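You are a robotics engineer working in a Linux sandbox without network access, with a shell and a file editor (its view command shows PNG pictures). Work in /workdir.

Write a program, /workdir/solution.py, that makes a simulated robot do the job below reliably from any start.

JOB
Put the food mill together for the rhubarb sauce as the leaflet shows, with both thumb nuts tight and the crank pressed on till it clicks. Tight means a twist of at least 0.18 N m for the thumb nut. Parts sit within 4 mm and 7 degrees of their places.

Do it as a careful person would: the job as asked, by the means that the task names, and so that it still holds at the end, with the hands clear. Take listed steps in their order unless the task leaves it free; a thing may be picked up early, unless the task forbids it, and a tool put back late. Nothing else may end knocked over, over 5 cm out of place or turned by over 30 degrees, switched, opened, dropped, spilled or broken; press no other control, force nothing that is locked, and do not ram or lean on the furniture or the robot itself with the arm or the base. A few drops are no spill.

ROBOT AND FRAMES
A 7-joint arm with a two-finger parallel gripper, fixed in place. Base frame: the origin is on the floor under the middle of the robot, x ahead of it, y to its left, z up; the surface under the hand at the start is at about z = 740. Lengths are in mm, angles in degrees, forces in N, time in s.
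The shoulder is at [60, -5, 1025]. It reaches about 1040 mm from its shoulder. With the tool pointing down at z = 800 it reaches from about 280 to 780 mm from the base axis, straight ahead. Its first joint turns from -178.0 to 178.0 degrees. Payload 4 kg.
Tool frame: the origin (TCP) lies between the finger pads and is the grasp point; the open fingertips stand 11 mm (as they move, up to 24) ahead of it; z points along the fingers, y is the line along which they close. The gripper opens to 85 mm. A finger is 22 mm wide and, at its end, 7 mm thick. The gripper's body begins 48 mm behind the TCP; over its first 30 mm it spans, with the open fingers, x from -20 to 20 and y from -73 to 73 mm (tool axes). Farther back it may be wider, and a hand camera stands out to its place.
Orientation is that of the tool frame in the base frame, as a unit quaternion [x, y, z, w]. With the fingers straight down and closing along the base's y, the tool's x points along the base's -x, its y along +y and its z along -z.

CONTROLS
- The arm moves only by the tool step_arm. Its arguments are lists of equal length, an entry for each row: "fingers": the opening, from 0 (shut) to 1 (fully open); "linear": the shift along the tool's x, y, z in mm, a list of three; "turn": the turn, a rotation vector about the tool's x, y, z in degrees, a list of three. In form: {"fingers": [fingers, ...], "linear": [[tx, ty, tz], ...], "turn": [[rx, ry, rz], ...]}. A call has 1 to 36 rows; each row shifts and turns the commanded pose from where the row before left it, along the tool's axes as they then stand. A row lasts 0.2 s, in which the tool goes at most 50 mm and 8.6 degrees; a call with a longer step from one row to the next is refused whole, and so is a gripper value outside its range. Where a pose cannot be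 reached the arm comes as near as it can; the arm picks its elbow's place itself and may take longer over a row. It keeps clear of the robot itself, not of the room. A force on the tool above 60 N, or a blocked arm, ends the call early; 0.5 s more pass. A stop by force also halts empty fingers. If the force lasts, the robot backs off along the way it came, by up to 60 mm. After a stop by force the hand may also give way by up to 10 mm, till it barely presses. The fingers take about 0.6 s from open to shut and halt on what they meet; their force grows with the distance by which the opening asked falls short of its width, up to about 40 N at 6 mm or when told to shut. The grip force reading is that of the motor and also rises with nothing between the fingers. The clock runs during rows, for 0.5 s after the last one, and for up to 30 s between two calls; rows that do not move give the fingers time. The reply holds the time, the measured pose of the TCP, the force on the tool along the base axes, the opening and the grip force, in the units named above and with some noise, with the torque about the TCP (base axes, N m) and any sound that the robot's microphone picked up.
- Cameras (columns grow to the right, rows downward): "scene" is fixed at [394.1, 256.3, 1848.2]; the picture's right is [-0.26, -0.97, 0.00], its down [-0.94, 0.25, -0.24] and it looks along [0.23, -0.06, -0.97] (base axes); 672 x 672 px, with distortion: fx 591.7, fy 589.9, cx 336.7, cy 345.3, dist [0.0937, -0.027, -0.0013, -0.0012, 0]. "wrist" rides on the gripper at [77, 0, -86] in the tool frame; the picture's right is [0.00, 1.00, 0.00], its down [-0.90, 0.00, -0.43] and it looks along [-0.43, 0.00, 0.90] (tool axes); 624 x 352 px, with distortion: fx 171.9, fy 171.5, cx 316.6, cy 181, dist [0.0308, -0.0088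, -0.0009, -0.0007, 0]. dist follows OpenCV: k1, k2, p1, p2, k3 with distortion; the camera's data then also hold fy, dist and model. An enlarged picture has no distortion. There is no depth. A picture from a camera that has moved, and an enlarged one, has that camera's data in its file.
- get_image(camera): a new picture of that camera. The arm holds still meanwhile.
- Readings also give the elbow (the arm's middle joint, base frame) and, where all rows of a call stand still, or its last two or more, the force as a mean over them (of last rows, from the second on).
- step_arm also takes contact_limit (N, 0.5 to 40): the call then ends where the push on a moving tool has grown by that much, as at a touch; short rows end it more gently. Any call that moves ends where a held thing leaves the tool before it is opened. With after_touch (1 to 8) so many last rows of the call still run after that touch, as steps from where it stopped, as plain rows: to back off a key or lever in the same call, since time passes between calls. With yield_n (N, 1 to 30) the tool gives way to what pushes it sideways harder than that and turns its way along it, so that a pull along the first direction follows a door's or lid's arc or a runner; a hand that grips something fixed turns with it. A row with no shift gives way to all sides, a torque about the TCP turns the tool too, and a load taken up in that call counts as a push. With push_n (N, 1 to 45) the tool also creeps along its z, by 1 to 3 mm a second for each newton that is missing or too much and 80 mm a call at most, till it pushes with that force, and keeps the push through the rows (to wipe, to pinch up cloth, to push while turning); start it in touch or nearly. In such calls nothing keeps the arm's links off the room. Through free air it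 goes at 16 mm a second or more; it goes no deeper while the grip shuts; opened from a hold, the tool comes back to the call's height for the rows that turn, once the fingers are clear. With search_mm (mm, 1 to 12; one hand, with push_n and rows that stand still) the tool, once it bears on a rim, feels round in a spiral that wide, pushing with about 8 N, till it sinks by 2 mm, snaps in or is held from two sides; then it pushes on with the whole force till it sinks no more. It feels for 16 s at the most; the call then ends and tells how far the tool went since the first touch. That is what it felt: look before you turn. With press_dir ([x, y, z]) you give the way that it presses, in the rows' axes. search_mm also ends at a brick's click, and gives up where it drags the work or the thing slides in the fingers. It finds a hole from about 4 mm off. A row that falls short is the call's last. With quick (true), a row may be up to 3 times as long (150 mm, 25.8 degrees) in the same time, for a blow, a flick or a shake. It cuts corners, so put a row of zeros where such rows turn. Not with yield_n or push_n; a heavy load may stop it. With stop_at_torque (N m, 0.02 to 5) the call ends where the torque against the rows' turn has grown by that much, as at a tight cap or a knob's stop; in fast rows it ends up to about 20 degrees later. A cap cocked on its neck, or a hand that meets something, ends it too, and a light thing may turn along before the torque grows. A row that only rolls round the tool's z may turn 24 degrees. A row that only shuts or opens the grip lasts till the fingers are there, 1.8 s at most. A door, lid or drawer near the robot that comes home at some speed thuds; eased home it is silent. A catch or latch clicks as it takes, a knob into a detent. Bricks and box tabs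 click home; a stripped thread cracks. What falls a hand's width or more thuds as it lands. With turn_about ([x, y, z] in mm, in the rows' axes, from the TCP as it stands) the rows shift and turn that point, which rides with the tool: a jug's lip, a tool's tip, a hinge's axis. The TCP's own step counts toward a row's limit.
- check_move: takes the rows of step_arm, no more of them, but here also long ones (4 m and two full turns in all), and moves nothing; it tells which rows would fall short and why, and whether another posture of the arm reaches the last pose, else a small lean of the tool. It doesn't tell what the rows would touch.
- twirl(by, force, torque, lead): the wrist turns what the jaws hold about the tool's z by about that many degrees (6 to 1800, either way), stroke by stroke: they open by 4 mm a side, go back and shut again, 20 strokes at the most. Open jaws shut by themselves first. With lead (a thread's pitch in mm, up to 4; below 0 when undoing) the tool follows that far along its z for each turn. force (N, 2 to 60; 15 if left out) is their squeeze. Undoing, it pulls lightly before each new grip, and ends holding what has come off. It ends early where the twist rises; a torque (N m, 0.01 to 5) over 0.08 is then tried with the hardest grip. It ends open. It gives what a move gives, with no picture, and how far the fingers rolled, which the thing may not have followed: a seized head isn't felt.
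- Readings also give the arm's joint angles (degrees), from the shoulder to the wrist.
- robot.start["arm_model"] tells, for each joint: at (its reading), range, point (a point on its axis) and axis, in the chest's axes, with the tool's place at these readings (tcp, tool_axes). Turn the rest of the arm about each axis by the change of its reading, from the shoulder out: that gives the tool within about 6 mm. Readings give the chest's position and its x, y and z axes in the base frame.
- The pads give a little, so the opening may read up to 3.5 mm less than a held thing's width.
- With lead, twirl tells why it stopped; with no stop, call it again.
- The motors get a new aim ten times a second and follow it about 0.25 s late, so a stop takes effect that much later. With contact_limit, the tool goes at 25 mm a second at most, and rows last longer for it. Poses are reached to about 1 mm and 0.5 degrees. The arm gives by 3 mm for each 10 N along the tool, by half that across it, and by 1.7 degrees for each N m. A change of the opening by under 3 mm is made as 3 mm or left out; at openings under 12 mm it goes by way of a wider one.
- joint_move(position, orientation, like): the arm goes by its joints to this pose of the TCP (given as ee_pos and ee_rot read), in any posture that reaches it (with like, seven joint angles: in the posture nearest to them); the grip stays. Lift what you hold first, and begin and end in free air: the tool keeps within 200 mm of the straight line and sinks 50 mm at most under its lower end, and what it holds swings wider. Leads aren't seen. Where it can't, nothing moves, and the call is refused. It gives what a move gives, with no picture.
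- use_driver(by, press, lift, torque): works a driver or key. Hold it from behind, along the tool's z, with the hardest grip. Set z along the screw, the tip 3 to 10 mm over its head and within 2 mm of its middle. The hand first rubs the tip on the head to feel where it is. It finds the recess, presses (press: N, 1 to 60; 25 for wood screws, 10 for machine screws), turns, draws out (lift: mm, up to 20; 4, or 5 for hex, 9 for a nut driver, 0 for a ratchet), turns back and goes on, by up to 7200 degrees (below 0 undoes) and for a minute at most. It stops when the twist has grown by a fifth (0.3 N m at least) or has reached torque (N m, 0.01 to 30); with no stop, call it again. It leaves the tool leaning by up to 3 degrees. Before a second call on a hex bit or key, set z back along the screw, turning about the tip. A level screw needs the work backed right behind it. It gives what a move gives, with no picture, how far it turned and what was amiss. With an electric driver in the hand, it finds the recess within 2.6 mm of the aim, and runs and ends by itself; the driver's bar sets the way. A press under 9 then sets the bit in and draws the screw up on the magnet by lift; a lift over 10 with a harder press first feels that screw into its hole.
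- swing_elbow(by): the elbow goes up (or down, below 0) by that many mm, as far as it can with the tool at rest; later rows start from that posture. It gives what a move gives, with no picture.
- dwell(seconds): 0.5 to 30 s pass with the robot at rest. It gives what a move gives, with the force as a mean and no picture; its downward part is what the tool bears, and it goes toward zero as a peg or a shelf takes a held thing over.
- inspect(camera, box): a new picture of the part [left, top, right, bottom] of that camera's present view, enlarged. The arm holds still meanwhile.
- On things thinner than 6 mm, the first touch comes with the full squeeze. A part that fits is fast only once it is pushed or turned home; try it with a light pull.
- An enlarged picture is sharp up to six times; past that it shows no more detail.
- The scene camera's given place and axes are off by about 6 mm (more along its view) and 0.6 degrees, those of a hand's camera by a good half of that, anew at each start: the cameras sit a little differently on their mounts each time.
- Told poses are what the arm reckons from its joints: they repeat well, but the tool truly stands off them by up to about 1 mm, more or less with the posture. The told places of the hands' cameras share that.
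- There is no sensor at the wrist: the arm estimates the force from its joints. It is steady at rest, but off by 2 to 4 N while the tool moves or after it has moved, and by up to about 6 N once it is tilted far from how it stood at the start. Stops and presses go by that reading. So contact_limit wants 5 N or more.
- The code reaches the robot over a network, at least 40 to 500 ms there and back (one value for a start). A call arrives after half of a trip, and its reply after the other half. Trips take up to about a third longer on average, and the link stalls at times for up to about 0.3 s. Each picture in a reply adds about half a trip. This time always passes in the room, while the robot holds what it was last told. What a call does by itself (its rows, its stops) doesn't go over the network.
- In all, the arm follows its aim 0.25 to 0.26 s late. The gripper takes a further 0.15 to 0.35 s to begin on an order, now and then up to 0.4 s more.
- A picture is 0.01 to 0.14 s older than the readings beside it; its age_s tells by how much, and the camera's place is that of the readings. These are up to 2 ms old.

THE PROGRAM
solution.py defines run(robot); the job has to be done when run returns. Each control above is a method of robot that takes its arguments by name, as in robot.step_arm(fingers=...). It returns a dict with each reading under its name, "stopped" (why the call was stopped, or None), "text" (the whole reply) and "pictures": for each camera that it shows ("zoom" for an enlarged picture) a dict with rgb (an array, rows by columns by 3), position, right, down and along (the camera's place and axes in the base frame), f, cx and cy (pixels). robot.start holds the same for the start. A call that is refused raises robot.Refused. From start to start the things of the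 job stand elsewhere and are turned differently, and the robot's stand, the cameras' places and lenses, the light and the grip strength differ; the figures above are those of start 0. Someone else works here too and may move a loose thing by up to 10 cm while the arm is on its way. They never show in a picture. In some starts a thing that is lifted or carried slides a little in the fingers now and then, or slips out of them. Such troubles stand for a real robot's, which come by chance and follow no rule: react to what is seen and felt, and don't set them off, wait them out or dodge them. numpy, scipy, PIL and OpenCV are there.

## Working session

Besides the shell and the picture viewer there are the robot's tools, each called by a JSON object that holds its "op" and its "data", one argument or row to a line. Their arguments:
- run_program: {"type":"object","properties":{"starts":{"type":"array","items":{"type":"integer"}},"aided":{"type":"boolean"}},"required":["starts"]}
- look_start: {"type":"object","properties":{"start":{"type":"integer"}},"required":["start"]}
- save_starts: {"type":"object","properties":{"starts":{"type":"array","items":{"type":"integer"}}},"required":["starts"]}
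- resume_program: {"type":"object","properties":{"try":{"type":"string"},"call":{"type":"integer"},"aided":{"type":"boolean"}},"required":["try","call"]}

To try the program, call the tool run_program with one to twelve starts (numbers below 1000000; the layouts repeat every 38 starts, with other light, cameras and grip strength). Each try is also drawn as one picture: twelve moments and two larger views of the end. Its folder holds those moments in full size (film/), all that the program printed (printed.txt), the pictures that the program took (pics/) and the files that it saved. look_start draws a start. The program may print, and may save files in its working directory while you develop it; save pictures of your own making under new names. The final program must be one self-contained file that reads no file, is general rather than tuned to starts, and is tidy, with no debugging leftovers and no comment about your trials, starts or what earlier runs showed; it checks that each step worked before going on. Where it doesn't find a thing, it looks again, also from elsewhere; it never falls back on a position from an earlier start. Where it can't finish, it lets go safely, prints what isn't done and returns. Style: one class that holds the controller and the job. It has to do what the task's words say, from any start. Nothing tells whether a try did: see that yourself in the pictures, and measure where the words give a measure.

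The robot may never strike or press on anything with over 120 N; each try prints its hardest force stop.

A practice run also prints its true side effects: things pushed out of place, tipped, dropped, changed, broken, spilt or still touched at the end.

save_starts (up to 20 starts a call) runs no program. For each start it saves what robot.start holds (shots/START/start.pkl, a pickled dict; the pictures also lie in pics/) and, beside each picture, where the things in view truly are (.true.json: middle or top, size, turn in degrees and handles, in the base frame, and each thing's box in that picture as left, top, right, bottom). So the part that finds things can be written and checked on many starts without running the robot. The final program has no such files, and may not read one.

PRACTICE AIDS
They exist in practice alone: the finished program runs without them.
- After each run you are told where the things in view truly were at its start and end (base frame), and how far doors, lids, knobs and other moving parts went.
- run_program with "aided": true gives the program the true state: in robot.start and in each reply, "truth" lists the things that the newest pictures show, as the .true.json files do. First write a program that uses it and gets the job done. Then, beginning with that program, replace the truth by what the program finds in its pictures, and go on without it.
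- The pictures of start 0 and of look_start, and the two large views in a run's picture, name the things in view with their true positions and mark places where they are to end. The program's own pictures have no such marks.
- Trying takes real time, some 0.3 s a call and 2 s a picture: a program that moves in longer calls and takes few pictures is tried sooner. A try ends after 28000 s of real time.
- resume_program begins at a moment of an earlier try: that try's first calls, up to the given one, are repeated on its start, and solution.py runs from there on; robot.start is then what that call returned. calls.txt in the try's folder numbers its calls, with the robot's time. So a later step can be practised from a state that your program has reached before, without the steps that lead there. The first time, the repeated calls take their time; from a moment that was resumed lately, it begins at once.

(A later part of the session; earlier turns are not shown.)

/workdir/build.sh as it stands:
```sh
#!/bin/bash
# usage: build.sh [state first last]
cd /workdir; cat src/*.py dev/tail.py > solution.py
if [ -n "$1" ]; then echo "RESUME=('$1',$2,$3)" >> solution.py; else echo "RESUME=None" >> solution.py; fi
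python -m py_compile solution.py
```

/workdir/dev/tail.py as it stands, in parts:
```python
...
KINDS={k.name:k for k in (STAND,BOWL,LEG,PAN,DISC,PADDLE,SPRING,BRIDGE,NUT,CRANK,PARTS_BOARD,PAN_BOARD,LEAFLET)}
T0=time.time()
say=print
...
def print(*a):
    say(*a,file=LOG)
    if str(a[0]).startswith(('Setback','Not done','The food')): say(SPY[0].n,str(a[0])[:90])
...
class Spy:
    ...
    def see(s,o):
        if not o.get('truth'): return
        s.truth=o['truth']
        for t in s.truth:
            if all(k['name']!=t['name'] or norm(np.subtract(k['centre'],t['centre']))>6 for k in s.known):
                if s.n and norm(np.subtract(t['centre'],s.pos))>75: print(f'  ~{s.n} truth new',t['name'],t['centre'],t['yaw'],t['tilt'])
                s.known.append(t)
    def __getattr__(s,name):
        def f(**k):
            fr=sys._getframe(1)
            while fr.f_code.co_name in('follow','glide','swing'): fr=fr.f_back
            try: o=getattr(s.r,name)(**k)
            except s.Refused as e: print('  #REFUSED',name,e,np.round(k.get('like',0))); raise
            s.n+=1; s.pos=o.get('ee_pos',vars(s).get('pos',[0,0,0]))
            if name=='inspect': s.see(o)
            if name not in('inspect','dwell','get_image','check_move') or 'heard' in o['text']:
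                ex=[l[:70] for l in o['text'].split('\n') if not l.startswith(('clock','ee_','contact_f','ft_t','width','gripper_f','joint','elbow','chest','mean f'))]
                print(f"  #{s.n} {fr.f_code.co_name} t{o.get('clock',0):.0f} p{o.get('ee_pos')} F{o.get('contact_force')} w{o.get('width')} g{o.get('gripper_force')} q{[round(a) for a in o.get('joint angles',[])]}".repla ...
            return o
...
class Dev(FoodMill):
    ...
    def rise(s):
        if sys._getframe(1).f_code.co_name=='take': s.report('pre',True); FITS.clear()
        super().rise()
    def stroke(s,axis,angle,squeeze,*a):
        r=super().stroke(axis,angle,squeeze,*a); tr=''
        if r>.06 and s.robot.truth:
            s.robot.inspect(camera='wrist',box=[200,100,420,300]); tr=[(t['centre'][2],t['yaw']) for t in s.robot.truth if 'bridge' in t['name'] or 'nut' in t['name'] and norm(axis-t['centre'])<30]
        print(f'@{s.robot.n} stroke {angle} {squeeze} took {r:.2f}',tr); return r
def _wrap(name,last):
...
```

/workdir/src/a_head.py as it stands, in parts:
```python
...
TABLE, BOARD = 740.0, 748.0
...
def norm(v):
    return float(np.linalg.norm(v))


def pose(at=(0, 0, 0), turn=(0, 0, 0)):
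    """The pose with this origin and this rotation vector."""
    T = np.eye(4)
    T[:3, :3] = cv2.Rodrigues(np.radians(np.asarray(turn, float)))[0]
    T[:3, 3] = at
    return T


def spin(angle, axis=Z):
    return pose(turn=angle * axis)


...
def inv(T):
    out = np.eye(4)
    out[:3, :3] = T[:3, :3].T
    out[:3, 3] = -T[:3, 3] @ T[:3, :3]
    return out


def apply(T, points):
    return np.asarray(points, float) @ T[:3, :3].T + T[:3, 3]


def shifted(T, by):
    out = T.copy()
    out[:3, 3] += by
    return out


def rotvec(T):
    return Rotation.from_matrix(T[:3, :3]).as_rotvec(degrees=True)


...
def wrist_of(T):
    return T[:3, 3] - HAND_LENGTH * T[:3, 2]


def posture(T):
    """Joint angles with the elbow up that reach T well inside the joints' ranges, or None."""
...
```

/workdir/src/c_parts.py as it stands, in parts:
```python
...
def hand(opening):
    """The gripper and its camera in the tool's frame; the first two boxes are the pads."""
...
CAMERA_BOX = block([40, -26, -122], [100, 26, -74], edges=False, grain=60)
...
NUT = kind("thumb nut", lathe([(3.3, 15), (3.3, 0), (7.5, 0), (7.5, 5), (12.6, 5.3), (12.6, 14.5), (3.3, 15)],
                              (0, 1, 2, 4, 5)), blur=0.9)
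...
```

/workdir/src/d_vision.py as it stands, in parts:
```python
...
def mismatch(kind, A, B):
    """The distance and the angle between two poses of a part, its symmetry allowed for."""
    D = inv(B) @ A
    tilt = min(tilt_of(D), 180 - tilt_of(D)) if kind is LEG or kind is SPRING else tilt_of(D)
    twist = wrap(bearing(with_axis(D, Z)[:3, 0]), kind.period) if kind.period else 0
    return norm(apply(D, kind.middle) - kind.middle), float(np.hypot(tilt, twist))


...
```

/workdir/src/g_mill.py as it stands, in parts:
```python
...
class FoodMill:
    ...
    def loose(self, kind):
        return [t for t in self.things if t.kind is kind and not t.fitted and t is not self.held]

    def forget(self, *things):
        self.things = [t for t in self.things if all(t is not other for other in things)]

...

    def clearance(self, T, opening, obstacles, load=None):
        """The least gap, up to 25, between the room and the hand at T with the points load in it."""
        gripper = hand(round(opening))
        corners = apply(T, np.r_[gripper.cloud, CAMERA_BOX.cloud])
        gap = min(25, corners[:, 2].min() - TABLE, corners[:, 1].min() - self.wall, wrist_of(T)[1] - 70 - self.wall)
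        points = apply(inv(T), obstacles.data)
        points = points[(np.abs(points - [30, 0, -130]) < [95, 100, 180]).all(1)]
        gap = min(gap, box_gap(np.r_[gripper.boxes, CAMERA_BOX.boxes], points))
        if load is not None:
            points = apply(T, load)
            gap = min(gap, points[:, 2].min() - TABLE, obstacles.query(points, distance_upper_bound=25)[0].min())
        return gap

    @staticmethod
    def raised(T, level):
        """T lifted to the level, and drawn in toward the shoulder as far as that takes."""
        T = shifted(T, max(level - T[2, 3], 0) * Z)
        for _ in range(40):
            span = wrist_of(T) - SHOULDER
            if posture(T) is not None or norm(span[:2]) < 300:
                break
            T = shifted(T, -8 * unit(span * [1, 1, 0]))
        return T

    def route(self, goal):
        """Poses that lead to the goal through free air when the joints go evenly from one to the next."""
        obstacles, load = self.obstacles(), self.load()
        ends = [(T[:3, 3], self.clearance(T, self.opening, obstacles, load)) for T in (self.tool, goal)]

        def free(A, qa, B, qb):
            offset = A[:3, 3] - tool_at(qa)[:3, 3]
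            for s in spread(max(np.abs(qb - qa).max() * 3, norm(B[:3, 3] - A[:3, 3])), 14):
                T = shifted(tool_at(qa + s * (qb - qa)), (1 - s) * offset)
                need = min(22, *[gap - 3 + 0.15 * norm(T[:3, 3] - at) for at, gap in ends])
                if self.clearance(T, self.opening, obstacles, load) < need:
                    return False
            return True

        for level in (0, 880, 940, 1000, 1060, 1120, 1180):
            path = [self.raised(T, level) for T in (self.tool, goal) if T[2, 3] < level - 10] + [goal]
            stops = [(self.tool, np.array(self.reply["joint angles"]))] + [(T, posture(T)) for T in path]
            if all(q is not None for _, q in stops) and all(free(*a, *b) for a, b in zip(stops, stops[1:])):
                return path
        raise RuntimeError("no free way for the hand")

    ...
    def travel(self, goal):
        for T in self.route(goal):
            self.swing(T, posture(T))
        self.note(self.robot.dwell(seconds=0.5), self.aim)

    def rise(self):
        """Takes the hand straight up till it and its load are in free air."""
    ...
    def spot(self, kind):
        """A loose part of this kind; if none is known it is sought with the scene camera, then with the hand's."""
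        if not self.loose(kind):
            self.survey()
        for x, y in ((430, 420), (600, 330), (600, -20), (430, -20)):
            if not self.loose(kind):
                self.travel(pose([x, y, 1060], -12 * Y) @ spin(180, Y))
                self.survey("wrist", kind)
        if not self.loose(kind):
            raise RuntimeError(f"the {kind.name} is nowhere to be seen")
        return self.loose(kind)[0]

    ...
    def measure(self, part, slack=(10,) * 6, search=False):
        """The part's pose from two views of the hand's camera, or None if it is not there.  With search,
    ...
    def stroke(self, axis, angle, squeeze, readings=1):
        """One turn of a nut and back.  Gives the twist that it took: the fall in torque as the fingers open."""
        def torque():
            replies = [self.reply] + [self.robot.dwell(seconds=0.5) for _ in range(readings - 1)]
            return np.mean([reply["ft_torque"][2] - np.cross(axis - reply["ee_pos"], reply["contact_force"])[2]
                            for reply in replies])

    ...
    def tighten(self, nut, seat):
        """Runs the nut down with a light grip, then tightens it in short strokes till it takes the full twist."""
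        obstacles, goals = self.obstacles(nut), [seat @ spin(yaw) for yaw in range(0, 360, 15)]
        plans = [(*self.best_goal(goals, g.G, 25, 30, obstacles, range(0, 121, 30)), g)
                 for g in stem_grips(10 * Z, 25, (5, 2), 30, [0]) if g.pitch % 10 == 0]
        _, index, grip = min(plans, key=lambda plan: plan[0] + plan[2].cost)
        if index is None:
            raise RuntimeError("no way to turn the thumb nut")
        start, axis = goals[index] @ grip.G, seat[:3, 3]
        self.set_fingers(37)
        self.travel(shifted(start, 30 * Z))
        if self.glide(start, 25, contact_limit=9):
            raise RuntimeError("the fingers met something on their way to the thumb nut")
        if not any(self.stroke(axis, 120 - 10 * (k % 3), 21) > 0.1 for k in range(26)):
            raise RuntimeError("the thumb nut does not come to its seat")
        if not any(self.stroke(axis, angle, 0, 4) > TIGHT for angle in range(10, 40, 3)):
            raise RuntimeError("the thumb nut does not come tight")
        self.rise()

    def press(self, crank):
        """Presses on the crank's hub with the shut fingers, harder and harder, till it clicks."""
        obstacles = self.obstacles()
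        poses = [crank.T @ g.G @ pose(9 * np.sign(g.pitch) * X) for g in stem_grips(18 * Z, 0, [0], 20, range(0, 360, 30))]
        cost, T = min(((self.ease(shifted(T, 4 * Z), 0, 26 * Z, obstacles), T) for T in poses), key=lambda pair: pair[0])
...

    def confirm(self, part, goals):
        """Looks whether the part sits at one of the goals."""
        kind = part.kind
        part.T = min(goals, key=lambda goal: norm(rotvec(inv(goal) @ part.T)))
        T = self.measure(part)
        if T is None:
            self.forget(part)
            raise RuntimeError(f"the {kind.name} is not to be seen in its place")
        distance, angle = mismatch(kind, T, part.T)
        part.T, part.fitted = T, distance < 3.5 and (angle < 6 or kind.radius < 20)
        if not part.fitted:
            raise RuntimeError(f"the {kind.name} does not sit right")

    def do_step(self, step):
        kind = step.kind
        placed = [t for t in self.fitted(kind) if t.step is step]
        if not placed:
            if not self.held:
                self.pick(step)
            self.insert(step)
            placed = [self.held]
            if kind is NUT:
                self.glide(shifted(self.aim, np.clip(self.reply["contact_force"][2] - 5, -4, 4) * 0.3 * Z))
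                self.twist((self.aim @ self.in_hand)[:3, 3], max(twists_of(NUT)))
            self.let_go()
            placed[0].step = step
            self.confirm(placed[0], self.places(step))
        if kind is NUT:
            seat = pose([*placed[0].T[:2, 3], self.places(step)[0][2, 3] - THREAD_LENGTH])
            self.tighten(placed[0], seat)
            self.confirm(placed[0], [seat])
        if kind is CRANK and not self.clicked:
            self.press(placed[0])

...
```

```bash
cd /workdir && grep -v '^  #' runs/015_start18/log.txt | cut -c1-170 | tail -n +151 | sed 's/stroke //; s/took //' | awk '/^@[0-9]+ [0-9]/{printf "%s | ", $0; next}{print}'
```

```text
@733 31 0 0.32 [(886.0, 92.0), (899.0, 69.0)] | @740 measure thumb nut share 0.86 at [514.8  34.4 898.9] tilt 2.1 yaw -0.5 moved [2.6 2.1]  err [-0.2 -0.6 -0.1] ttilt 0 tyaw 69
== begin 10 thumb nut call 740 rt 1485 cpu 100
@746 measure thumb nut share 0.86 at [ 474.3 -320.6  748.3] tilt 0.3 yaw -5.6 moved [ 8.8 14.2]  err [-0.7 -0.6  0.3] ttilt 0 tyaw 76
@752 pre thumb nut share 0.83 at [ 474.3 -320.6  748.2] tilt 0.0 yaw -175.1 moved [0.2 0. ]  err [-0.7 -0.6  0.2] ttilt 0 tyaw 76
@754 hold thumb nut share 0.84 at [ 474.  -320.6  779.7] tilt 0.0 yaw -175.1 moved [0.9 0. ]  err [-1.  -0.6 -0.3] ttilt 0 tyaw 74
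   in hand vs plan [ 0.28  0.    0.61 -0.    0.02 -0.08] pitch 0 bite 6 lean 0
@759 mill pan share 0.69 at [512.7 108.1 860.5] tilt 0.0 yaw -88.4 moved [0.9 1.5]  err [ 0.7 -1.6 -0.5] ttilt 0 tyaw -88
@760 hold thumb nut share 0.85 at [510.  182.6 927.5] tilt 0.2 yaw -56.9 moved [2.1 0. ]  err [-0.  -0.4  0.5] ttilt 0 tyaw -169
   in hand vs plan [ 0.28  0.   -1.47 -0.01  0.04 -0.08] pitch 0 bite 6 lean 0
  ~770 truth new thumb nut [510.0, 183.0, 903.0] 70.0 0
@773 measure thumb nut share 0.89 at [509.7 182.5 902.9] tilt 2.4 yaw -179.1 moved [1.  2.4]  err [-0.3 -0.5 -0.1] ttilt 0 tyaw 70
@781 120 21 -0.04  | @785 110 21 -0.21  | @790 100 21 0.21 [(886.0, 92.0), (902.0, 100.0)] | @800 10 0 0.04  | @810 13 0 -0.05  | @820 16 0 0.02  | @830 19 0 -0.09  | @840 22 0 -0.06  | @850 25 0 -0.03  | @860 28 0 -0.11  | @870 31 0 0.04  | @881 34 0 0.10 [(886.0, 92.0), (902.0, -100.0)] | @891 37 0 0.01  | Setback: the thumb nut does not come tight
== begin 10 thumb nut call 892 rt 1780 cpu 109
@901 120 21 0.78 [(886.0, 92.0), (901.0, 104.0)] | @911 10 0 -0.01  | @921 13 0 -0.07  | @932 16 0 0.07 [(886.0, 92.0), (901.0, 66.0)] | @942 19 0 -0.09  | @952 22 0 0.02  | @962 25 0 0.02  | @972 28 0 -0.05  | @982 31 0 0.02  | @992 34 0 0.02  | @1002 37 0 -0.05  | Setback: the thumb nut does not come tight
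== begin 10 thumb nut call 1003 rt 1997 cpu 114
@1011 120 21 -0.21  | @1015 110 21 0.03  | @1020 100 21 0.70 [(886.0, 92.0), (900.0, -92.0)] | @1031 10 0 0.11 [(886.0, 92.0), (900.0, -102.0)] | @1041 13 0 -0.02  | @1051 16 0 -0.00  | @1061 19 0 0.03  | @1072 22 0 0.09 [(886.0, 92.0), (899.0, -170.0)] | @1082 25 0 -0.09  | @1092 28 0 0.04  | @1102 31 0 0.02  | @1112 34 0 -0.08  | @1122 37 0 -0.04  | Setback: the thumb nut does not come tight
== begin 10 thumb nut call 1123 rt 2259 cpu 119
@1131 120 21 -0.02  | @1135 110 21 -0.37  | @1139 100 21 -0.01  | @1144 120 21 0.21 [(886.0, 92.0), (898.0, -50.0)] | @1154 10 0 -0.03  | @1164 13 0 -0.03  | @1174 16 0 0.02  | @1184 19 0 -0.16  | @1195 22 0 0.10 [(886.0, 92.0), (898.0, -129.0)] | @1205 25 0 -0.03  |   ~1216 truth new thumb nut [506.0, 35.0, 900.0] 65.0 0
@1216 28 0 0.09 [(887.0, 89.0), (897.0, 179.0)] | @1227 31 0 0.34 [(886.0, 92.0), (897.0, 164.0)] | @1234 measure thumb nut share 0.85 at [509.6 182.8 897.3] tilt 1.5 yaw -0.8 moved [0.9 1.5]  err [-0.4 -1.2  0.3] ttilt 0 tyaw 164
== begin 11 crank call 1234 rt 2540 cpu 127
@1241 measure crank share 0.85 at [ 487.4 -262.5  759.7] tilt 79.8 yaw -138.0 moved [2.7 2.9]  err [-0.6 -0.5 -0.3] ttilt 81 tyaw -137
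@1247 pre crank share 0.80 at [ 486.4 -262.3  759.7] tilt 79.8 yaw -138.0 moved [1. 0.]  err [-1.6 -0.3 -0.3] ttilt 81 tyaw -137
@1249 hold crank share 0.74 at [ 486.6 -263.4  792.1] tilt 83.3 yaw -137.3 moved [0.8 3.7]  err [-1.4 -1.4  0.1] ttilt 81 tyaw -137
   in hand vs plan [-0.29 -0.05  1.69  0.19 -3.73 -0.87] pitch 45 bite 5 lean 35
Setback: the held thing left the tool; the commanded pose is now the measured one
  ~1254 truth new mill crank [586.0, -378.0, 752.0] 135.0 81
@1268 survey stand 0.84 [513 109] t0; leaflet 0.89 [734 161] t1; board 0.96 [ 499 -171] t0; board 0.75 [511 358] t0; crank 1.14 [ 582 -379] t80;
== begin 11 crank call 1268 rt 2609 cpu 143
@1274 measure crank share 0.75 at [ 585.  -379.1  751.3] tilt 83.8 yaw 134.8 moved [6.7 3.4]  err [-1.  -1.1 -0.7] ttilt 81 tyaw 135
@1280 pre crank share 0.70 at [ 584.7 -379.6  751.3] tilt 83.8 yaw 134.8 moved [0.5 0. ]  err [-1.3 -1.6 -0.7] ttilt 81 tyaw 135
@1282 hold crank share 0.86 at [ 584.5 -378.6  880.4] tilt 81.0 yaw 135.4 moved [0.8 2.8]  err [-1.5 -1.6  0.4] ttilt 81 tyaw 134
   in hand vs plan [-0.35  0.07 -1.17 -0.3   2.2  -0.89] pitch 75 bite 3 lean 16
Setback: no free way for the hand
== begin 11 crank call 1283 rt 2670 cpu 161
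@1287 hold crank share 0.86 at [ 499.1 -250.2  800.2] tilt 0.2 yaw 120.0 moved [0.7 0.3]  err [ 0.1 -0.2  1.2] ttilt 2 tyaw 121
   in hand vs plan [-0.33  0.07 -1.34 -0.3   0.91 -1.05] pitch 75 bite 3 lean 73
Setback: this hold on the crank no longer suits its place
== begin 11 crank call 1292 rt 2687 cpu 162
  ~1296 truth new mill crank [499.0, -251.0, 764.0] 121.0 0
@1299 measure crank share 0.78 at [ 498.6 -251.   764.2] tilt 0.7 yaw 119.9 moved [2.1 0.7]  err [-0.4 -0.   0.2] ttilt 0 tyaw 121
@1305 pre crank share 0.75 at [ 498.  -251.2  764.2] tilt 0.0 yaw 119.9 moved [0.6 0. ]  err [-1.  -0.2  0.2] ttilt 0 tyaw 121
@1307 hold crank share 0.76 at [ 498.2 -251.1  796.4] tilt 1.2 yaw 119.7 moved [0.6 1.4]  err [-0.8 -0.1 -0.6] ttilt 0 tyaw 120
   in hand vs plan [-0.03 -0.02  0.72  0.14 -1.38  0.3 ] pitch 0 bite 7 lean 0
@1312 mill pan share 0.75 at [512.1 108.8 860.5] tilt 0.0 yaw -88.1 moved [0.9 0.3]  err [ 0.1 -0.9 -0.5] ttilt 0 tyaw -88
@1313 hold crank share 0.75 at [513.2  86.7 958.5] tilt 0.4 yaw -88.9 moved [0.4 0.5]  err [ 0.2 -0.3 -0.5] ttilt 1 tyaw -89
   in hand vs plan [-0.02 -0.03  0.21  0.15 -0.99  0.67] pitch 0 bite 7 lean 1
  ~1321 truth new mill crank [514.0, 88.0, 929.0] -87.0 0
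@1324 measure crank share 0.78 at [514.   86.9 929.9] tilt 1.4 yaw -87.7 moved [1.7 1.5]  err [ 0.  -1.1  0.9] ttilt 0 tyaw -87
The food mill is put together.
```

```bash
cd /workdir && ls runs/015_start18 | head -30; sed -n 405,425p runs/015_start18/calls.txt | cut -c1-220; du -sh runs/015_start18; ls runs | tr '\n' ' '
```

```text
calls.txt
film
film.png
log.txt
pics
printed.txt
solution.py
state_1003.pkl
state_1123.pkl
state_119.pkl
state_1234.pkl
state_1268.pkl
state_1283.pkl
state_1292.pkl
state_150.pkl
state_181.pkl
state_212.pkl
state_243.pkl
state_274.pkl
state_305.pkl
state_338.pkl
state_370.pkl
state_514.pkl
state_59.pkl
state_642.pkl
state_740.pkl
state_892.pkl
state_90.pkl
v
405 896.3 s joint_move
406 897.8 s dwell
407 900.1 s step_arm
408 902.0 s step_arm
409 906.0 s step_arm
410 907.8 s step_arm
411 911.8 s step_arm
412 912.3 s inspect
413 914.5 s step_arm
414 916.0 s step_arm
415 917.5 s dwell
416 918.9 s dwell
417 920.5 s dwell
418 922.3 s step_arm
419 923.9 s dwell
420 925.3 s dwell
421 926.8 s dwell
422 928.2 s step_arm
423 930.1 s step_arm
424 931.5 s step_arm
425 933.0 s dwell
166M	runs/015_start18
001_start0 003_start1 003_start11 003_start15 003_start17 003_start2 003_start3 003_start5 003_start9 004_start18 005_start18 006_start18 007_start18 008_start18 009_start18 010_start18 011_start18 012_start18 013_start38 013_start39 013_start40 013_start41 013_start42 013_start43 013_start44 013_start45 013_start46 013_start47 013_start48 013_start49 014_start18 015_start18 015_start42 
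```

```bash
cd /workdir && grep -E '^  #(124[4-9]|125[0-4]|128[0-9]|129[0-2]|131[4-9]|13[23][0-9]) ' runs/015_start18/log.txt | cut -c1-200; grep -c REFUSED runs/015_start*/log.txt; grep -v '^  #' runs/015_start42/log.txt | grep -E 'Setback|measure thumb|==' | cut -c1-170
```

```text
  #1246 take t2383 p[456.7,-263.8,775.5] F[-0.9,0.4,3.6] w34.0 g0.1 q[-53,47,-34,133,138,42,31] cont=9
  #1247 set_fingers t2385 p[456.5,-263.6,775.4] F[-0.7,0.2,3.8] w21.8 g35.6 q[-53,47,-34,133,138,42,31]
  #1248 rise t2387 p[456.3,-264.5,808.3] F[-1.3,0.3,0.6] w21.8 g35.5 q[-53,40,-33,133,132,36,35]
  #1250 travel t2393 p[487.7,-374.2,814.7] F[0.3,-0.5,2.4] w0.0 g28.8 q[-47,44,-25,113,101,37,-10] stopped: the held thing left the tool; the commanded pose is now the m
  #1251 rise t2394 p[487.6,-373.7,846.0] F[0.4,-0.1,1.8] w0.0 g28.7 q[-48,40,-26,112,94,36,-2]
  #1252 travel t2402 p[40.2,340.2,1060.1] F[0.6,1.6,-0.2] w0.0 g29.6 q[90,5,-4,99,0,76,1]
  #1280 set_fingers t2467 p[557.9,-368.2,770.8] F[-1.0,0.6,2.5] w21.8 g35.9 q[-41,50,-1,85,-13,31,-82]
  #1281 rise t2471 p[558.4,-367.4,899.2] F[-0.2,0.3,0.3] w21.8 g35.8 q[-39,40,2,79,-12,48,-85]
  #1283 rise t2477 p[558.2,-366.7,1026.9] F[-0.6,-0.1,-0.6] w21.8 g36.0 q[-39,34,3,66,-10,67,-89]
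  #1284 travel t2483 p[501.7,-219.1,880.2] F[0.7,2.1,0.4] w21.8 g35.6 q[7,75,26,50,28,108,-132]
  #1285 travel t2485 p[502.1,-219.3,813.3] F[0.9,1.3,1.6] w21.8 g35.8 q[6,82,24,46,26,107,-136]
  #1288 set_down t2490 p[501.6,-220.0,782.4] F[3.0,1.5,-0.2] w21.8 g35.8 q[5,86,24,43,26,107,-136] cont=8
  #1289 set_down t2492 p[502.2,-219.5,779.4] F[1.2,1.7,1.9] w21.8 g35.9 q[5,87,24,42,26,107,-136] cont=6 stopped in row 5: the force on the tool changed by as much as was aske
  #1290 set_fingers t2494 p[502.2,-219.5,779.3] F[1.2,1.8,1.4] w34.0 g0.0 q[5,87,24,42,26,107,-136]
  #1291 rise t2496 p[502.1,-219.4,819.2] F[2.3,1.6,-0.1] w34.0 g0.1 q[6,82,25,46,26,108,-135]
  #1292 rise t2497 p[501.6,-219.6,851.9] F[1.9,1.0,-1.3] w34.0 g0.0 q[6,79,26,48,27,108,-133]
  #1314 insert t2545 p[512.1,109.3,962.1] F[0.0,-0.8,1.6] w22.1 g36.0 q[12,25,-1,90,-1,64,80]
  #1315 insert t2547 p[512.3,109.2,953.9] F[1.2,-0.4,1.1] w22.1 g36.2 q[12,26,-1,91,-1,63,80] cont=8
  #1316 insert t2551 p[512.5,109.4,938.9] F[-0.6,0.2,2.5] w22.1 g35.5 q[12,27,-1,92,-1,61,80] cont=7
  #1317 set_fingers t2553 p[512.4,109.5,937.7] F[-0.3,0.8,0.6] w34.0 g0.1 q[12,27,-1,92,-1,60,80]
  #1318 rise t2554 p[512.0,109.3,969.7] F[0.2,0.7,-0.9] w34.0 g0.1 q[12,25,-1,89,0,66,80]
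  #1319 travel t2556 p[474.7,33.8,1047.4] F[1.2,1.1,-0.2] w34.0 g0.0 q[4,15,-1,88,0,76,96]
  #1322 travel t2562 p[526.9,24.4,1046.6] F[-2.2,0.6,1.3] w34.0 g0.0 q[3,22,1,79,0,79,53]
  #1325 set_fingers t2567 p[527.0,24.4,1046.5] F[-2.1,0.5,1.3] w0.0 g29.1 q[3,22,1,79,0,79,53]
  #1326 travel t2576 p[513.4,109.3,985.4] F[0.6,0.2,1.9] w0.0 g29.1 q[15,24,3,87,-1,69,-100]
  #1328 press t2580 p[513.1,108.8,958.0] F[-0.8,0.4,1.6] w0.0 g28.8 q[15,26,3,90,-1,64,-100] cont=8
  #1329 press t2581 p[513.1,108.9,956.6] F[-1.2,0.7,1.2] w0.0 g28.8 q[15,26,3,90,-1,64,-100]
  #1330 press t2582 p[513.5,108.8,954.4] F[-1.8,1.1,1.5] w0.0 g25.8 q[15,26,3,90,-1,64,-100]
  #1331 press t2584 p[513.9,108.9,954.2] F[-1.7,1.1,4.8] w0.0 g25.9 q[15,26,3,90,-1,64,-100]
  #1332 press t2585 p[514.0,109.3,954.1] F[-1.8,0.3,8.4] w0.0 g25.5 q[15,26,3,90,-1,63,-100]
  #1333 press t2587 p[514.0,108.9,954.0] F[-1.1,0.8,11.6] w0.0 g25.8 q[15,26,3,91,-1,63,-100]
  #1334 press t2588 p[514.5,109.1,953.9] F[-1.3,1.0,14.5] w0.0 g26.4 q[14,26,1,91,0,63,-100]
  #1335 press t2589 p[514.6,109.4,954.0] F[-1.8,0.8,16.5] w0.0 g26.1 q[14,26,1,91,0,63,-100]
  #1336 press t2591 p[514.6,108.9,952.8] F[-1.8,0.3,17.7] w0.0 g26.0 q[14,26,1,91,-1,63,-100] heard: snap
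  #1337 rise t2593 p[513.1,108.5,974.7] F[0.1,2.2,-0.1] w0.0 g28.6 q[14,25,1,88,-1,67,-100]
  #1338 travel t2599 p[40.1,340.3,1059.8] F[-0.8,3.3,1.6] w0.0 g28.8 q[90,5,-4,99,0,76,1]
runs/015_start18/log.txt:1
runs/015_start42/log.txt:0
== begin 0 bowl call 59 rt 119 cpu 40
== begin 1 leg call 90 rt 163 cpu 42
== begin 2 leg call 121 rt 205 cpu 44
== begin 3 leg call 152 rt 244 cpu 46
== begin 4 pan call 181 rt 282 cpu 48
== begin 5 sieve disc call 212 rt 329 cpu 50
== begin 6 paddle call 243 rt 371 cpu 52
== begin 7 spring call 274 rt 418 cpu 55
== begin 8 bridge call 307 rt 479 cpu 57
== begin 9 thumb nut call 341 rt 529 cpu 60
@347 measure thumb nut share 0.86 at [490.  -52.5 755.1] tilt 1.5 yaw 5.1 moved [ 2.2 18.1]  err [-0.  -0.5 -0.9] ttilt 0 tyaw 59
@373 measure thumb nut share 0.88 at [405.2 206.6 902.2] tilt 1.6 yaw -166.7 moved [0.6 1.6]  err [ 0.2 -0.4 -0.8] ttilt 0 tyaw -22
Setback: the thumb nut does not come tight
== begin 9 thumb nut call 491 rt 784 cpu 72
@587 measure thumb nut share 0.90 at [405.7 206.6 899.3] tilt 2.2 yaw -0.3 moved [3.7 2.2]  err [ 0.7 -0.4 -0.7] ttilt 0 tyaw 33
Setback: the thumb nut does not sit right
== begin 9 thumb nut call 588 rt 980 cpu 82
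@594 measure thumb nut share 0.89 at [406.  207.  899.1] tilt 2.9 yaw -2.9 moved [0.6 2.9]  err [ 1.   0.  -0.9] ttilt 0 tyaw 33
Setback: the stand is nowhere to be seen
== begin 9 thumb nut call 675 rt 1305 cpu 131
Setback: the stand is nowhere to be seen
== begin 9 thumb nut call 748 rt 1591 cpu 177
Setback: the stand is nowhere to be seen
== begin 9 thumb nut call 821 rt 1835 cpu 224
Setback: the stand is nowhere to be seen
Setback: the hand did not get there
Setback: the hand did not get there
Setback: the hand did not get there
Setback: the hand did not get there
Setback: the hand did not get there
Setback: the hand did not get there
```

```bash
cd /workdir && wc -l runs/01[0-4]_start18/printed.txt; cat runs/014_start18/printed.txt | cut -c1-220 | head -60; tail -25 runs/014_start18/solution.py
```

```text
   36 runs/010_start18/printed.txt
   15 runs/011_start18/printed.txt
   63 runs/012_start18/printed.txt
   16 runs/014_start18/printed.txt
  130 total
4 above [577.4, 149.8, 927.3] [1.0, 2.1, 1.1] None [([513.0, 109.0, 886.0], -147.0, 0), ([578.0, 150.0, 907.0], -80.0, 0)]
on [578.1, 150.0, 925.0] [-0.4, 1.8, 3.7] None [([513.0, 110.0, 886.0], -147.0, 0), ([578.0, 150.0, 904.0], -80.0, 0)]
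pull [577.6, 149.6, 927.0] [0.6, 1.8, -0.1] None [([513.0, 109.0, 886.0], -147.0, 0), ([578.0, 150.0, 907.0], -80.0, 0)]
turned [578.3, 149.6, 924.7] [1.6, 0.0, 5.3] None [([514.0, 113.0, 887.0], -145.0, 1), ([578.0, 150.0, 904.0], -170.0, 0)]
pull [577.8, 150.0, 925.4] [0.4, 1.8, -1.6] None [([514.0, 110.0, 886.0], -148.0, 0), ([577.0, 151.0, 907.0], -170.0, 0)]
3 above [576.8, 149.6, 928.3] [1.9, 0.6, 0.2] None [([514.0, 110.0, 886.0], -148.0, 0), ([577.0, 150.0, 908.0], -80.0, 0)]
on [576.1, 149.2, 924.2] [1.3, 0.4, 2.8] None [([514.0, 110.0, 887.0], -148.0, 0), ([576.0, 149.0, 904.0], -80.0, 0)]
pull [577.3, 149.2, 927.4] [1.2, 1.4, 0.3] None [([513.0, 109.0, 886.0], -148.0, 0), ([578.0, 149.0, 907.0], -80.0, 0)]
turned [577.0, 149.2, 924.4] [1.0, 0.8, 3.3] None [([515.0, 113.0, 887.0], -147.0, 1), ([576.0, 149.0, 904.0], -170.0, 0)]
pull [577.4, 149.3, 927.4] [0.4, 1.0, 0.7] None [([512.0, 110.0, 887.0], -148.0, 0), ([576.0, 150.0, 907.0], -170.0, 0)]
2 above [575.7, 148.2, 929.4] [1.9, 0.0, 0.9] None [([512.0, 110.0, 887.0], -148.0, 0), ([576.0, 149.0, 911.0], -80.0, 0)]
on [576.2, 148.1, 922.0] [1.8, 1.3, -3.1] None [([514.0, 110.0, 886.0], -148.0, 0), ([577.0, 149.0, 907.0], -80.0, 1)]
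pull [575.6, 148.2, 927.6] [1.4, 1.5, -0.4] None [([512.0, 110.0, 887.0], -148.0, 0), ([576.0, 149.0, 910.0], -80.0, 0)]
turned [576.5, 148.4, 922.3] [0.4, -1.0, -2.0] None [([513.0, 112.0, 887.0], -150.0, 1), ([576.0, 149.0, 905.0], -170.0, 1)]
pull [575.7, 148.4, 926.9] [0.3, 0.5, -3.1] None [([513.0, 112.0, 889.0], -150.0, 2), ([575.0, 149.0, 909.0], -170.0, 2)]
back [576.3, 148.3, 925.1] [0.9, 1.1, -1.1] None [([513.0, 112.0, 888.0], -150.0, 2), ([575.0, 149.0, 907.0], -170.0, 2)]
            k=k[0]; c=np.array(t['centre'])
            if 'board' in k.name:
                s.things.append(Record(kind=k,T=pose([*c[:2],740],(t['yaw']+90)*Z),fitted=False,views=[])); s.wall=c[1]-300; continue
            if k is PAN: c=c-9*heading(t['yaw']+90)
            p=Record(kind=k,T=pose(c-k.middle),fitted=k is STAND,views=[])
            if w<20 or k is DISC:
                v=s.zoom('scene',c,k.radius+30); r=recognise(k,v,c,rest_turns(k),w); p.T=r[0][0]; p.views=[v]; p.guesses=[T for T,_ in r]
                print(k.name,apply(p.T,k.middle)-c,t['tilt'],[(round(tilt_of(T)),round(x,2)) for T,x in r],round(time.time()-T0))
            s.things.append(p)
def run(robot):
    m=Aided(robot,'006_start18/state_369.pkl'); m.robot=robot; m.note(m.robot.dwell(seconds=0.5),None)
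    pan=m.fitted(PAN)[0]; nut=m.held
    def st(tag):
        tr=robot.inspect(camera='wrist',box=[200,100,420,300])['truth']
        print(tag,m.reply['ee_pos'],m.reply['contact_force'],m.reply.get('heard'),[(t['centre'],t['yaw'],t['tilt']) for t in tr if t['centre'][2]>880 and('nut' in t['name'] or 'bridge' in t['name'])])
    best=min((pan.T@pose(STUDS[0]+71*Z)@spin(a) for a in range(0,360,15)),key=lambda P:norm(rotvec(inv(P@nut.grip.G)@m.tool)))
    for off in (4,3,2,1):
        over=lambda h,a=0:with_axis(best,Z)@pose([off,0,h],-a*Z)@nut.grip.G
        m.glide(over(4),25); st(f'{off} above')
        m.glide(over(-1.2),5); st('on')
        m.glide(over(3),10); st('pull')
        m.glide(over(-1.2),5)
        m.glide(over(-1.4,90)); st('turned')
        m.glide(over(3,90),10); st('pull')
        if m.reply['contact_force'][2]<-2: m.glide(over(0,90),10); st('back'); break
```

```bash
cd /workdir && python - <<'EOF'
import re
p='src/g_mill.py'; s=open(p).read()
def rep(a,b):
    global s
    assert s.count(a)==1,(s.count(a),a)
    s=s.replace(a,b)
rep('''        gripper = hand(round(opening))
        corners = apply(T, np.r_[gripper.cloud, CAMERA_BOX.cloud])
        gap = min(25, corners[:, 2].min() - TABLE, corners[:, 1].min() - self.wall, wrist_of(T)[1] - 70 - self.wall)
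''','''        gripper = hand(round(opening))
        gap = min(25, *self.margins(T, opening))
''')
rep('''    def clearance(self, T''','''    def margins(self, T, opening):
        """How far the hand at T keeps from the wall and from the table."""
        corners = np.r_[apply(T, np.r_[hand(round(opening)).cloud, CAMERA_BOX.cloud]), [wrist_of(T) - 70 * Y]]
        return corners.min(0)[1:] - [self.wall, TABLE]

    def clearance(self, T''')
rep('''    @staticmethod
    def raised(T, level):
        """T lifted to the level, and drawn in toward the shoulder as far as that takes."""
        T = shifted(T, max(level - T[2, 3], 0) * Z)
''','''    def raised(self, T, level):
        """T lifted to the level, away from a near wall, and drawn in toward the shoulder as far as that takes."""
        lift = max(level - T[2, 3], 0)
        T = shifted(T, [0, np.clip(110 + self.wall - min(T[1, 3] - 30, wrist_of(T)[1]), 0, max(lift - 24, 0) / 2), lift])
''')
rep('''        for level in (0, 880, 940, 1000, 1060, 1120, 1180):
            path = [self.raised(T, level) for T in (self.tool, goal) if T[2, 3] < level - 10] + [goal]
            stops = [(self.tool, np.array(self.reply["joint angles"]))] + [(T, posture(T)) for T in path]
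            if all(q is not None for _, q in stops) and all(free(*a, *b) for a, b in zip(stops, stops[1:])):
                return path
        raise''','''        def ladder(T, q):
            rungs = [self.raised(T, level) for level in range(840, 1200, 50) if level > T[2, 3] + 15]
            return [(T, q)] + [(P, up) for P in rungs if (up := posture(P)) is not None and free(T, q, P, up)]

        start, end = (self.tool, np.array(self.reply["joint angles"])), (goal, posture(goal))
        if end[1] is None:
            raise RuntimeError("the hand cannot reach there")
        if free(*start, *end):
            return [goal]
        pairs = itertools.product(ladder(*start), ladder(*end))
        for a, b in sorted(pairs, key=lambda pair: sum((T[2, 3] - TABLE) ** 2 for T, _ in pair)):
            if free(*a, *b):
                return [T for T, _ in (a, b) if T is not start[0] and T is not goal] + [goal]
        raise''')
rep('''        for x, y in ((430, 420), (600, 330), (600, -20), (430, -20)):
            if not self.loose(kind):
                self.travel(pose([x, y, 1060], -12 * Y) @ spin(180, Y))
''','''        for x, y, roll in ((430, 420, 150), (580, 330, 150), (580, 20, -130), (430, -20, -120)):
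            if not self.loose(kind):
                self.travel(pose([x, y, 1060], -12 * Y) @ spin(roll) @ spin(180, X))
''')
rep('''        def torque():
            replies = [self.reply] + [self.robot.dwell(seconds=0.5) for _ in range(readings - 1)]
            return np.mean(''','''        def torque():
            replies = [self.robot.dwell(seconds=0.5) for _ in range(readings)]
            return np.median(''')
rep('''                            for reply in replies])''','''                              for reply in replies])''')
rep('''        if not any(self.stroke(axis, 120 - 10 * (k % 3), 21) > 0.1 for k in range(26)):''',
'''        if not any(self.stroke(axis, 120 - 10 * (k % 3), 21) > 0.1 for k in range(26)):''')
rep('self.stroke(axis, angle, 0, 4)','self.stroke(axis, angle, 0, 3)')
rep('''    def confirm(self, part, goals):
        """Looks whether the part sits at one of the goals."""
        kind = part.kind
        part.T = min(goals, key=lambda goal: norm(rotvec(inv(goal) @ part.T)))
        T = self.measure(part)
        if T is None:
            self.forget(part)
            raise RuntimeError(f"the {kind.name} is not to be seen in its place")
        distance, angle = mismatch(kind, T, part.T)
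        part.T, part.fitted = T, distance < 3.5 and (angle < 6 or kind.radius < 20)
''','''    def confirm(self, part, goals):
        """Looks whether the part sits at one of the goals."""
        kind = part.kind
        part.T = min(goals, key=lambda goal: norm(rotvec(inv(goal) @ part.T)))
        T = self.measure(part)
        if T is None:
            self.forget(part)
            raise RuntimeError(f"the {kind.name} is not to be seen in its place")
        distance, angle = mismatch(kind, T, part.T)
        part.T, part.fitted = T, distance < (6 if kind is NUT else 3.5) and (angle < 6 or kind.radius < 20)
''')
rep('''            self.tighten(placed[0], seat)
            self.confirm(placed[0], [seat])
''','''            self.tighten(placed[0], seat)
''')
rep('''            raise RuntimeError("the thumb nut does not come tight")
        self.rise()
''','''            raise RuntimeError("the thumb nut does not come tight")
        self.rise()
        nut.T = seat
        T = self.measure(nut)
        if T is None or T[2, 3] > seat[2, 3] + 1.5:
            raise RuntimeError("the thumb nut is not down on the bridge")
''')
open(p,'w').write(s)

p='dev/tail.py'; s=open(p).read()
rep('''            if name=='inspect': s.see(o)
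''','''            if name=='inspect': s.see(o)
            elif 'ft_torque' in o: s.tq=vars(s).get('tq',[])[-20:]+[(name[0],o['ft_torque'][2],o['ee_rot'])]
''')
rep('''        super().rise()
''','''        if sys._getframe(1).f_code.co_name=='tighten' and EXTRA:
            for a in (14,17,20): s.stroke(s._axis,a,0,2)
        super().rise()
''')
rep('''        r=super().stroke(axis,angle,squeeze,*a); tr=\'\'
''','''        s.robot.tq=[]; s._axis=axis
        r=super().stroke(axis,angle,squeeze,*a); tr=\'\'; tq=s.robot.tq[1:-1]
        raw=' '.join(f"{n}{t:.2f}/{(Rotation.from_quat(q)*Rotation.from_quat(tq[-1][2]).inv()).as_rotvec(degrees=True)[2]:.1f}" for n,t,q in tq)
''')
rep("took {r:.2f}',tr)","took {r:.2f}',tr,raw)")
rep("T0=time.time()","T0=time.time(); EXTRA=True")
open(p,'w').write(s)
EOF
./build.sh; python - <<'EOF'
exec(open('/workdir/dev/lib.py').read())
for x, y, roll in ((430, 420, 150), (580, 330, 150), (580, 20, -130), (430, -20, -120)):
    print(posture(pose([x, y, 1060], -12 * Y) @ spin(roll) @ spin(180, X)))
EOF
```

```text
[53.96 29.37  0.   65.92  9.91 77.76 94.53]
[ 35.91  36.15   0.    54.23   7.11  79.93 113.44]
[   2.51   20.42    0.     79.95    0.56   67.64 -132.67]
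[  -3.74    0.42    0.    104.9    -0.88   62.71 -115.94]
```

```bash
cd /workdir && python - <<'EOF'
p='src/g_mill.py'; s=open(p).read()
a='''        for x, y, roll in ((430, 420, 150), (580, 330, 150), (580, 20, -130), (430, -20, -120)):
            if not self.loose(kind):
                self.travel(pose([x, y, 1060], -12 * Y) @ spin(roll) @ spin(180, X))
'''
b='''        for x, y in ((430, 420), (600, 330), (600, -20), (430, -20)):
            if not self.loose(kind):
                self.travel(pose([x, y, 1060], -12 * Y) @ spin(180, X))
'''
assert a in s
open(p,'w').write(s.replace(a,b))
EOF
./build.sh
```

```text
(no output)
```

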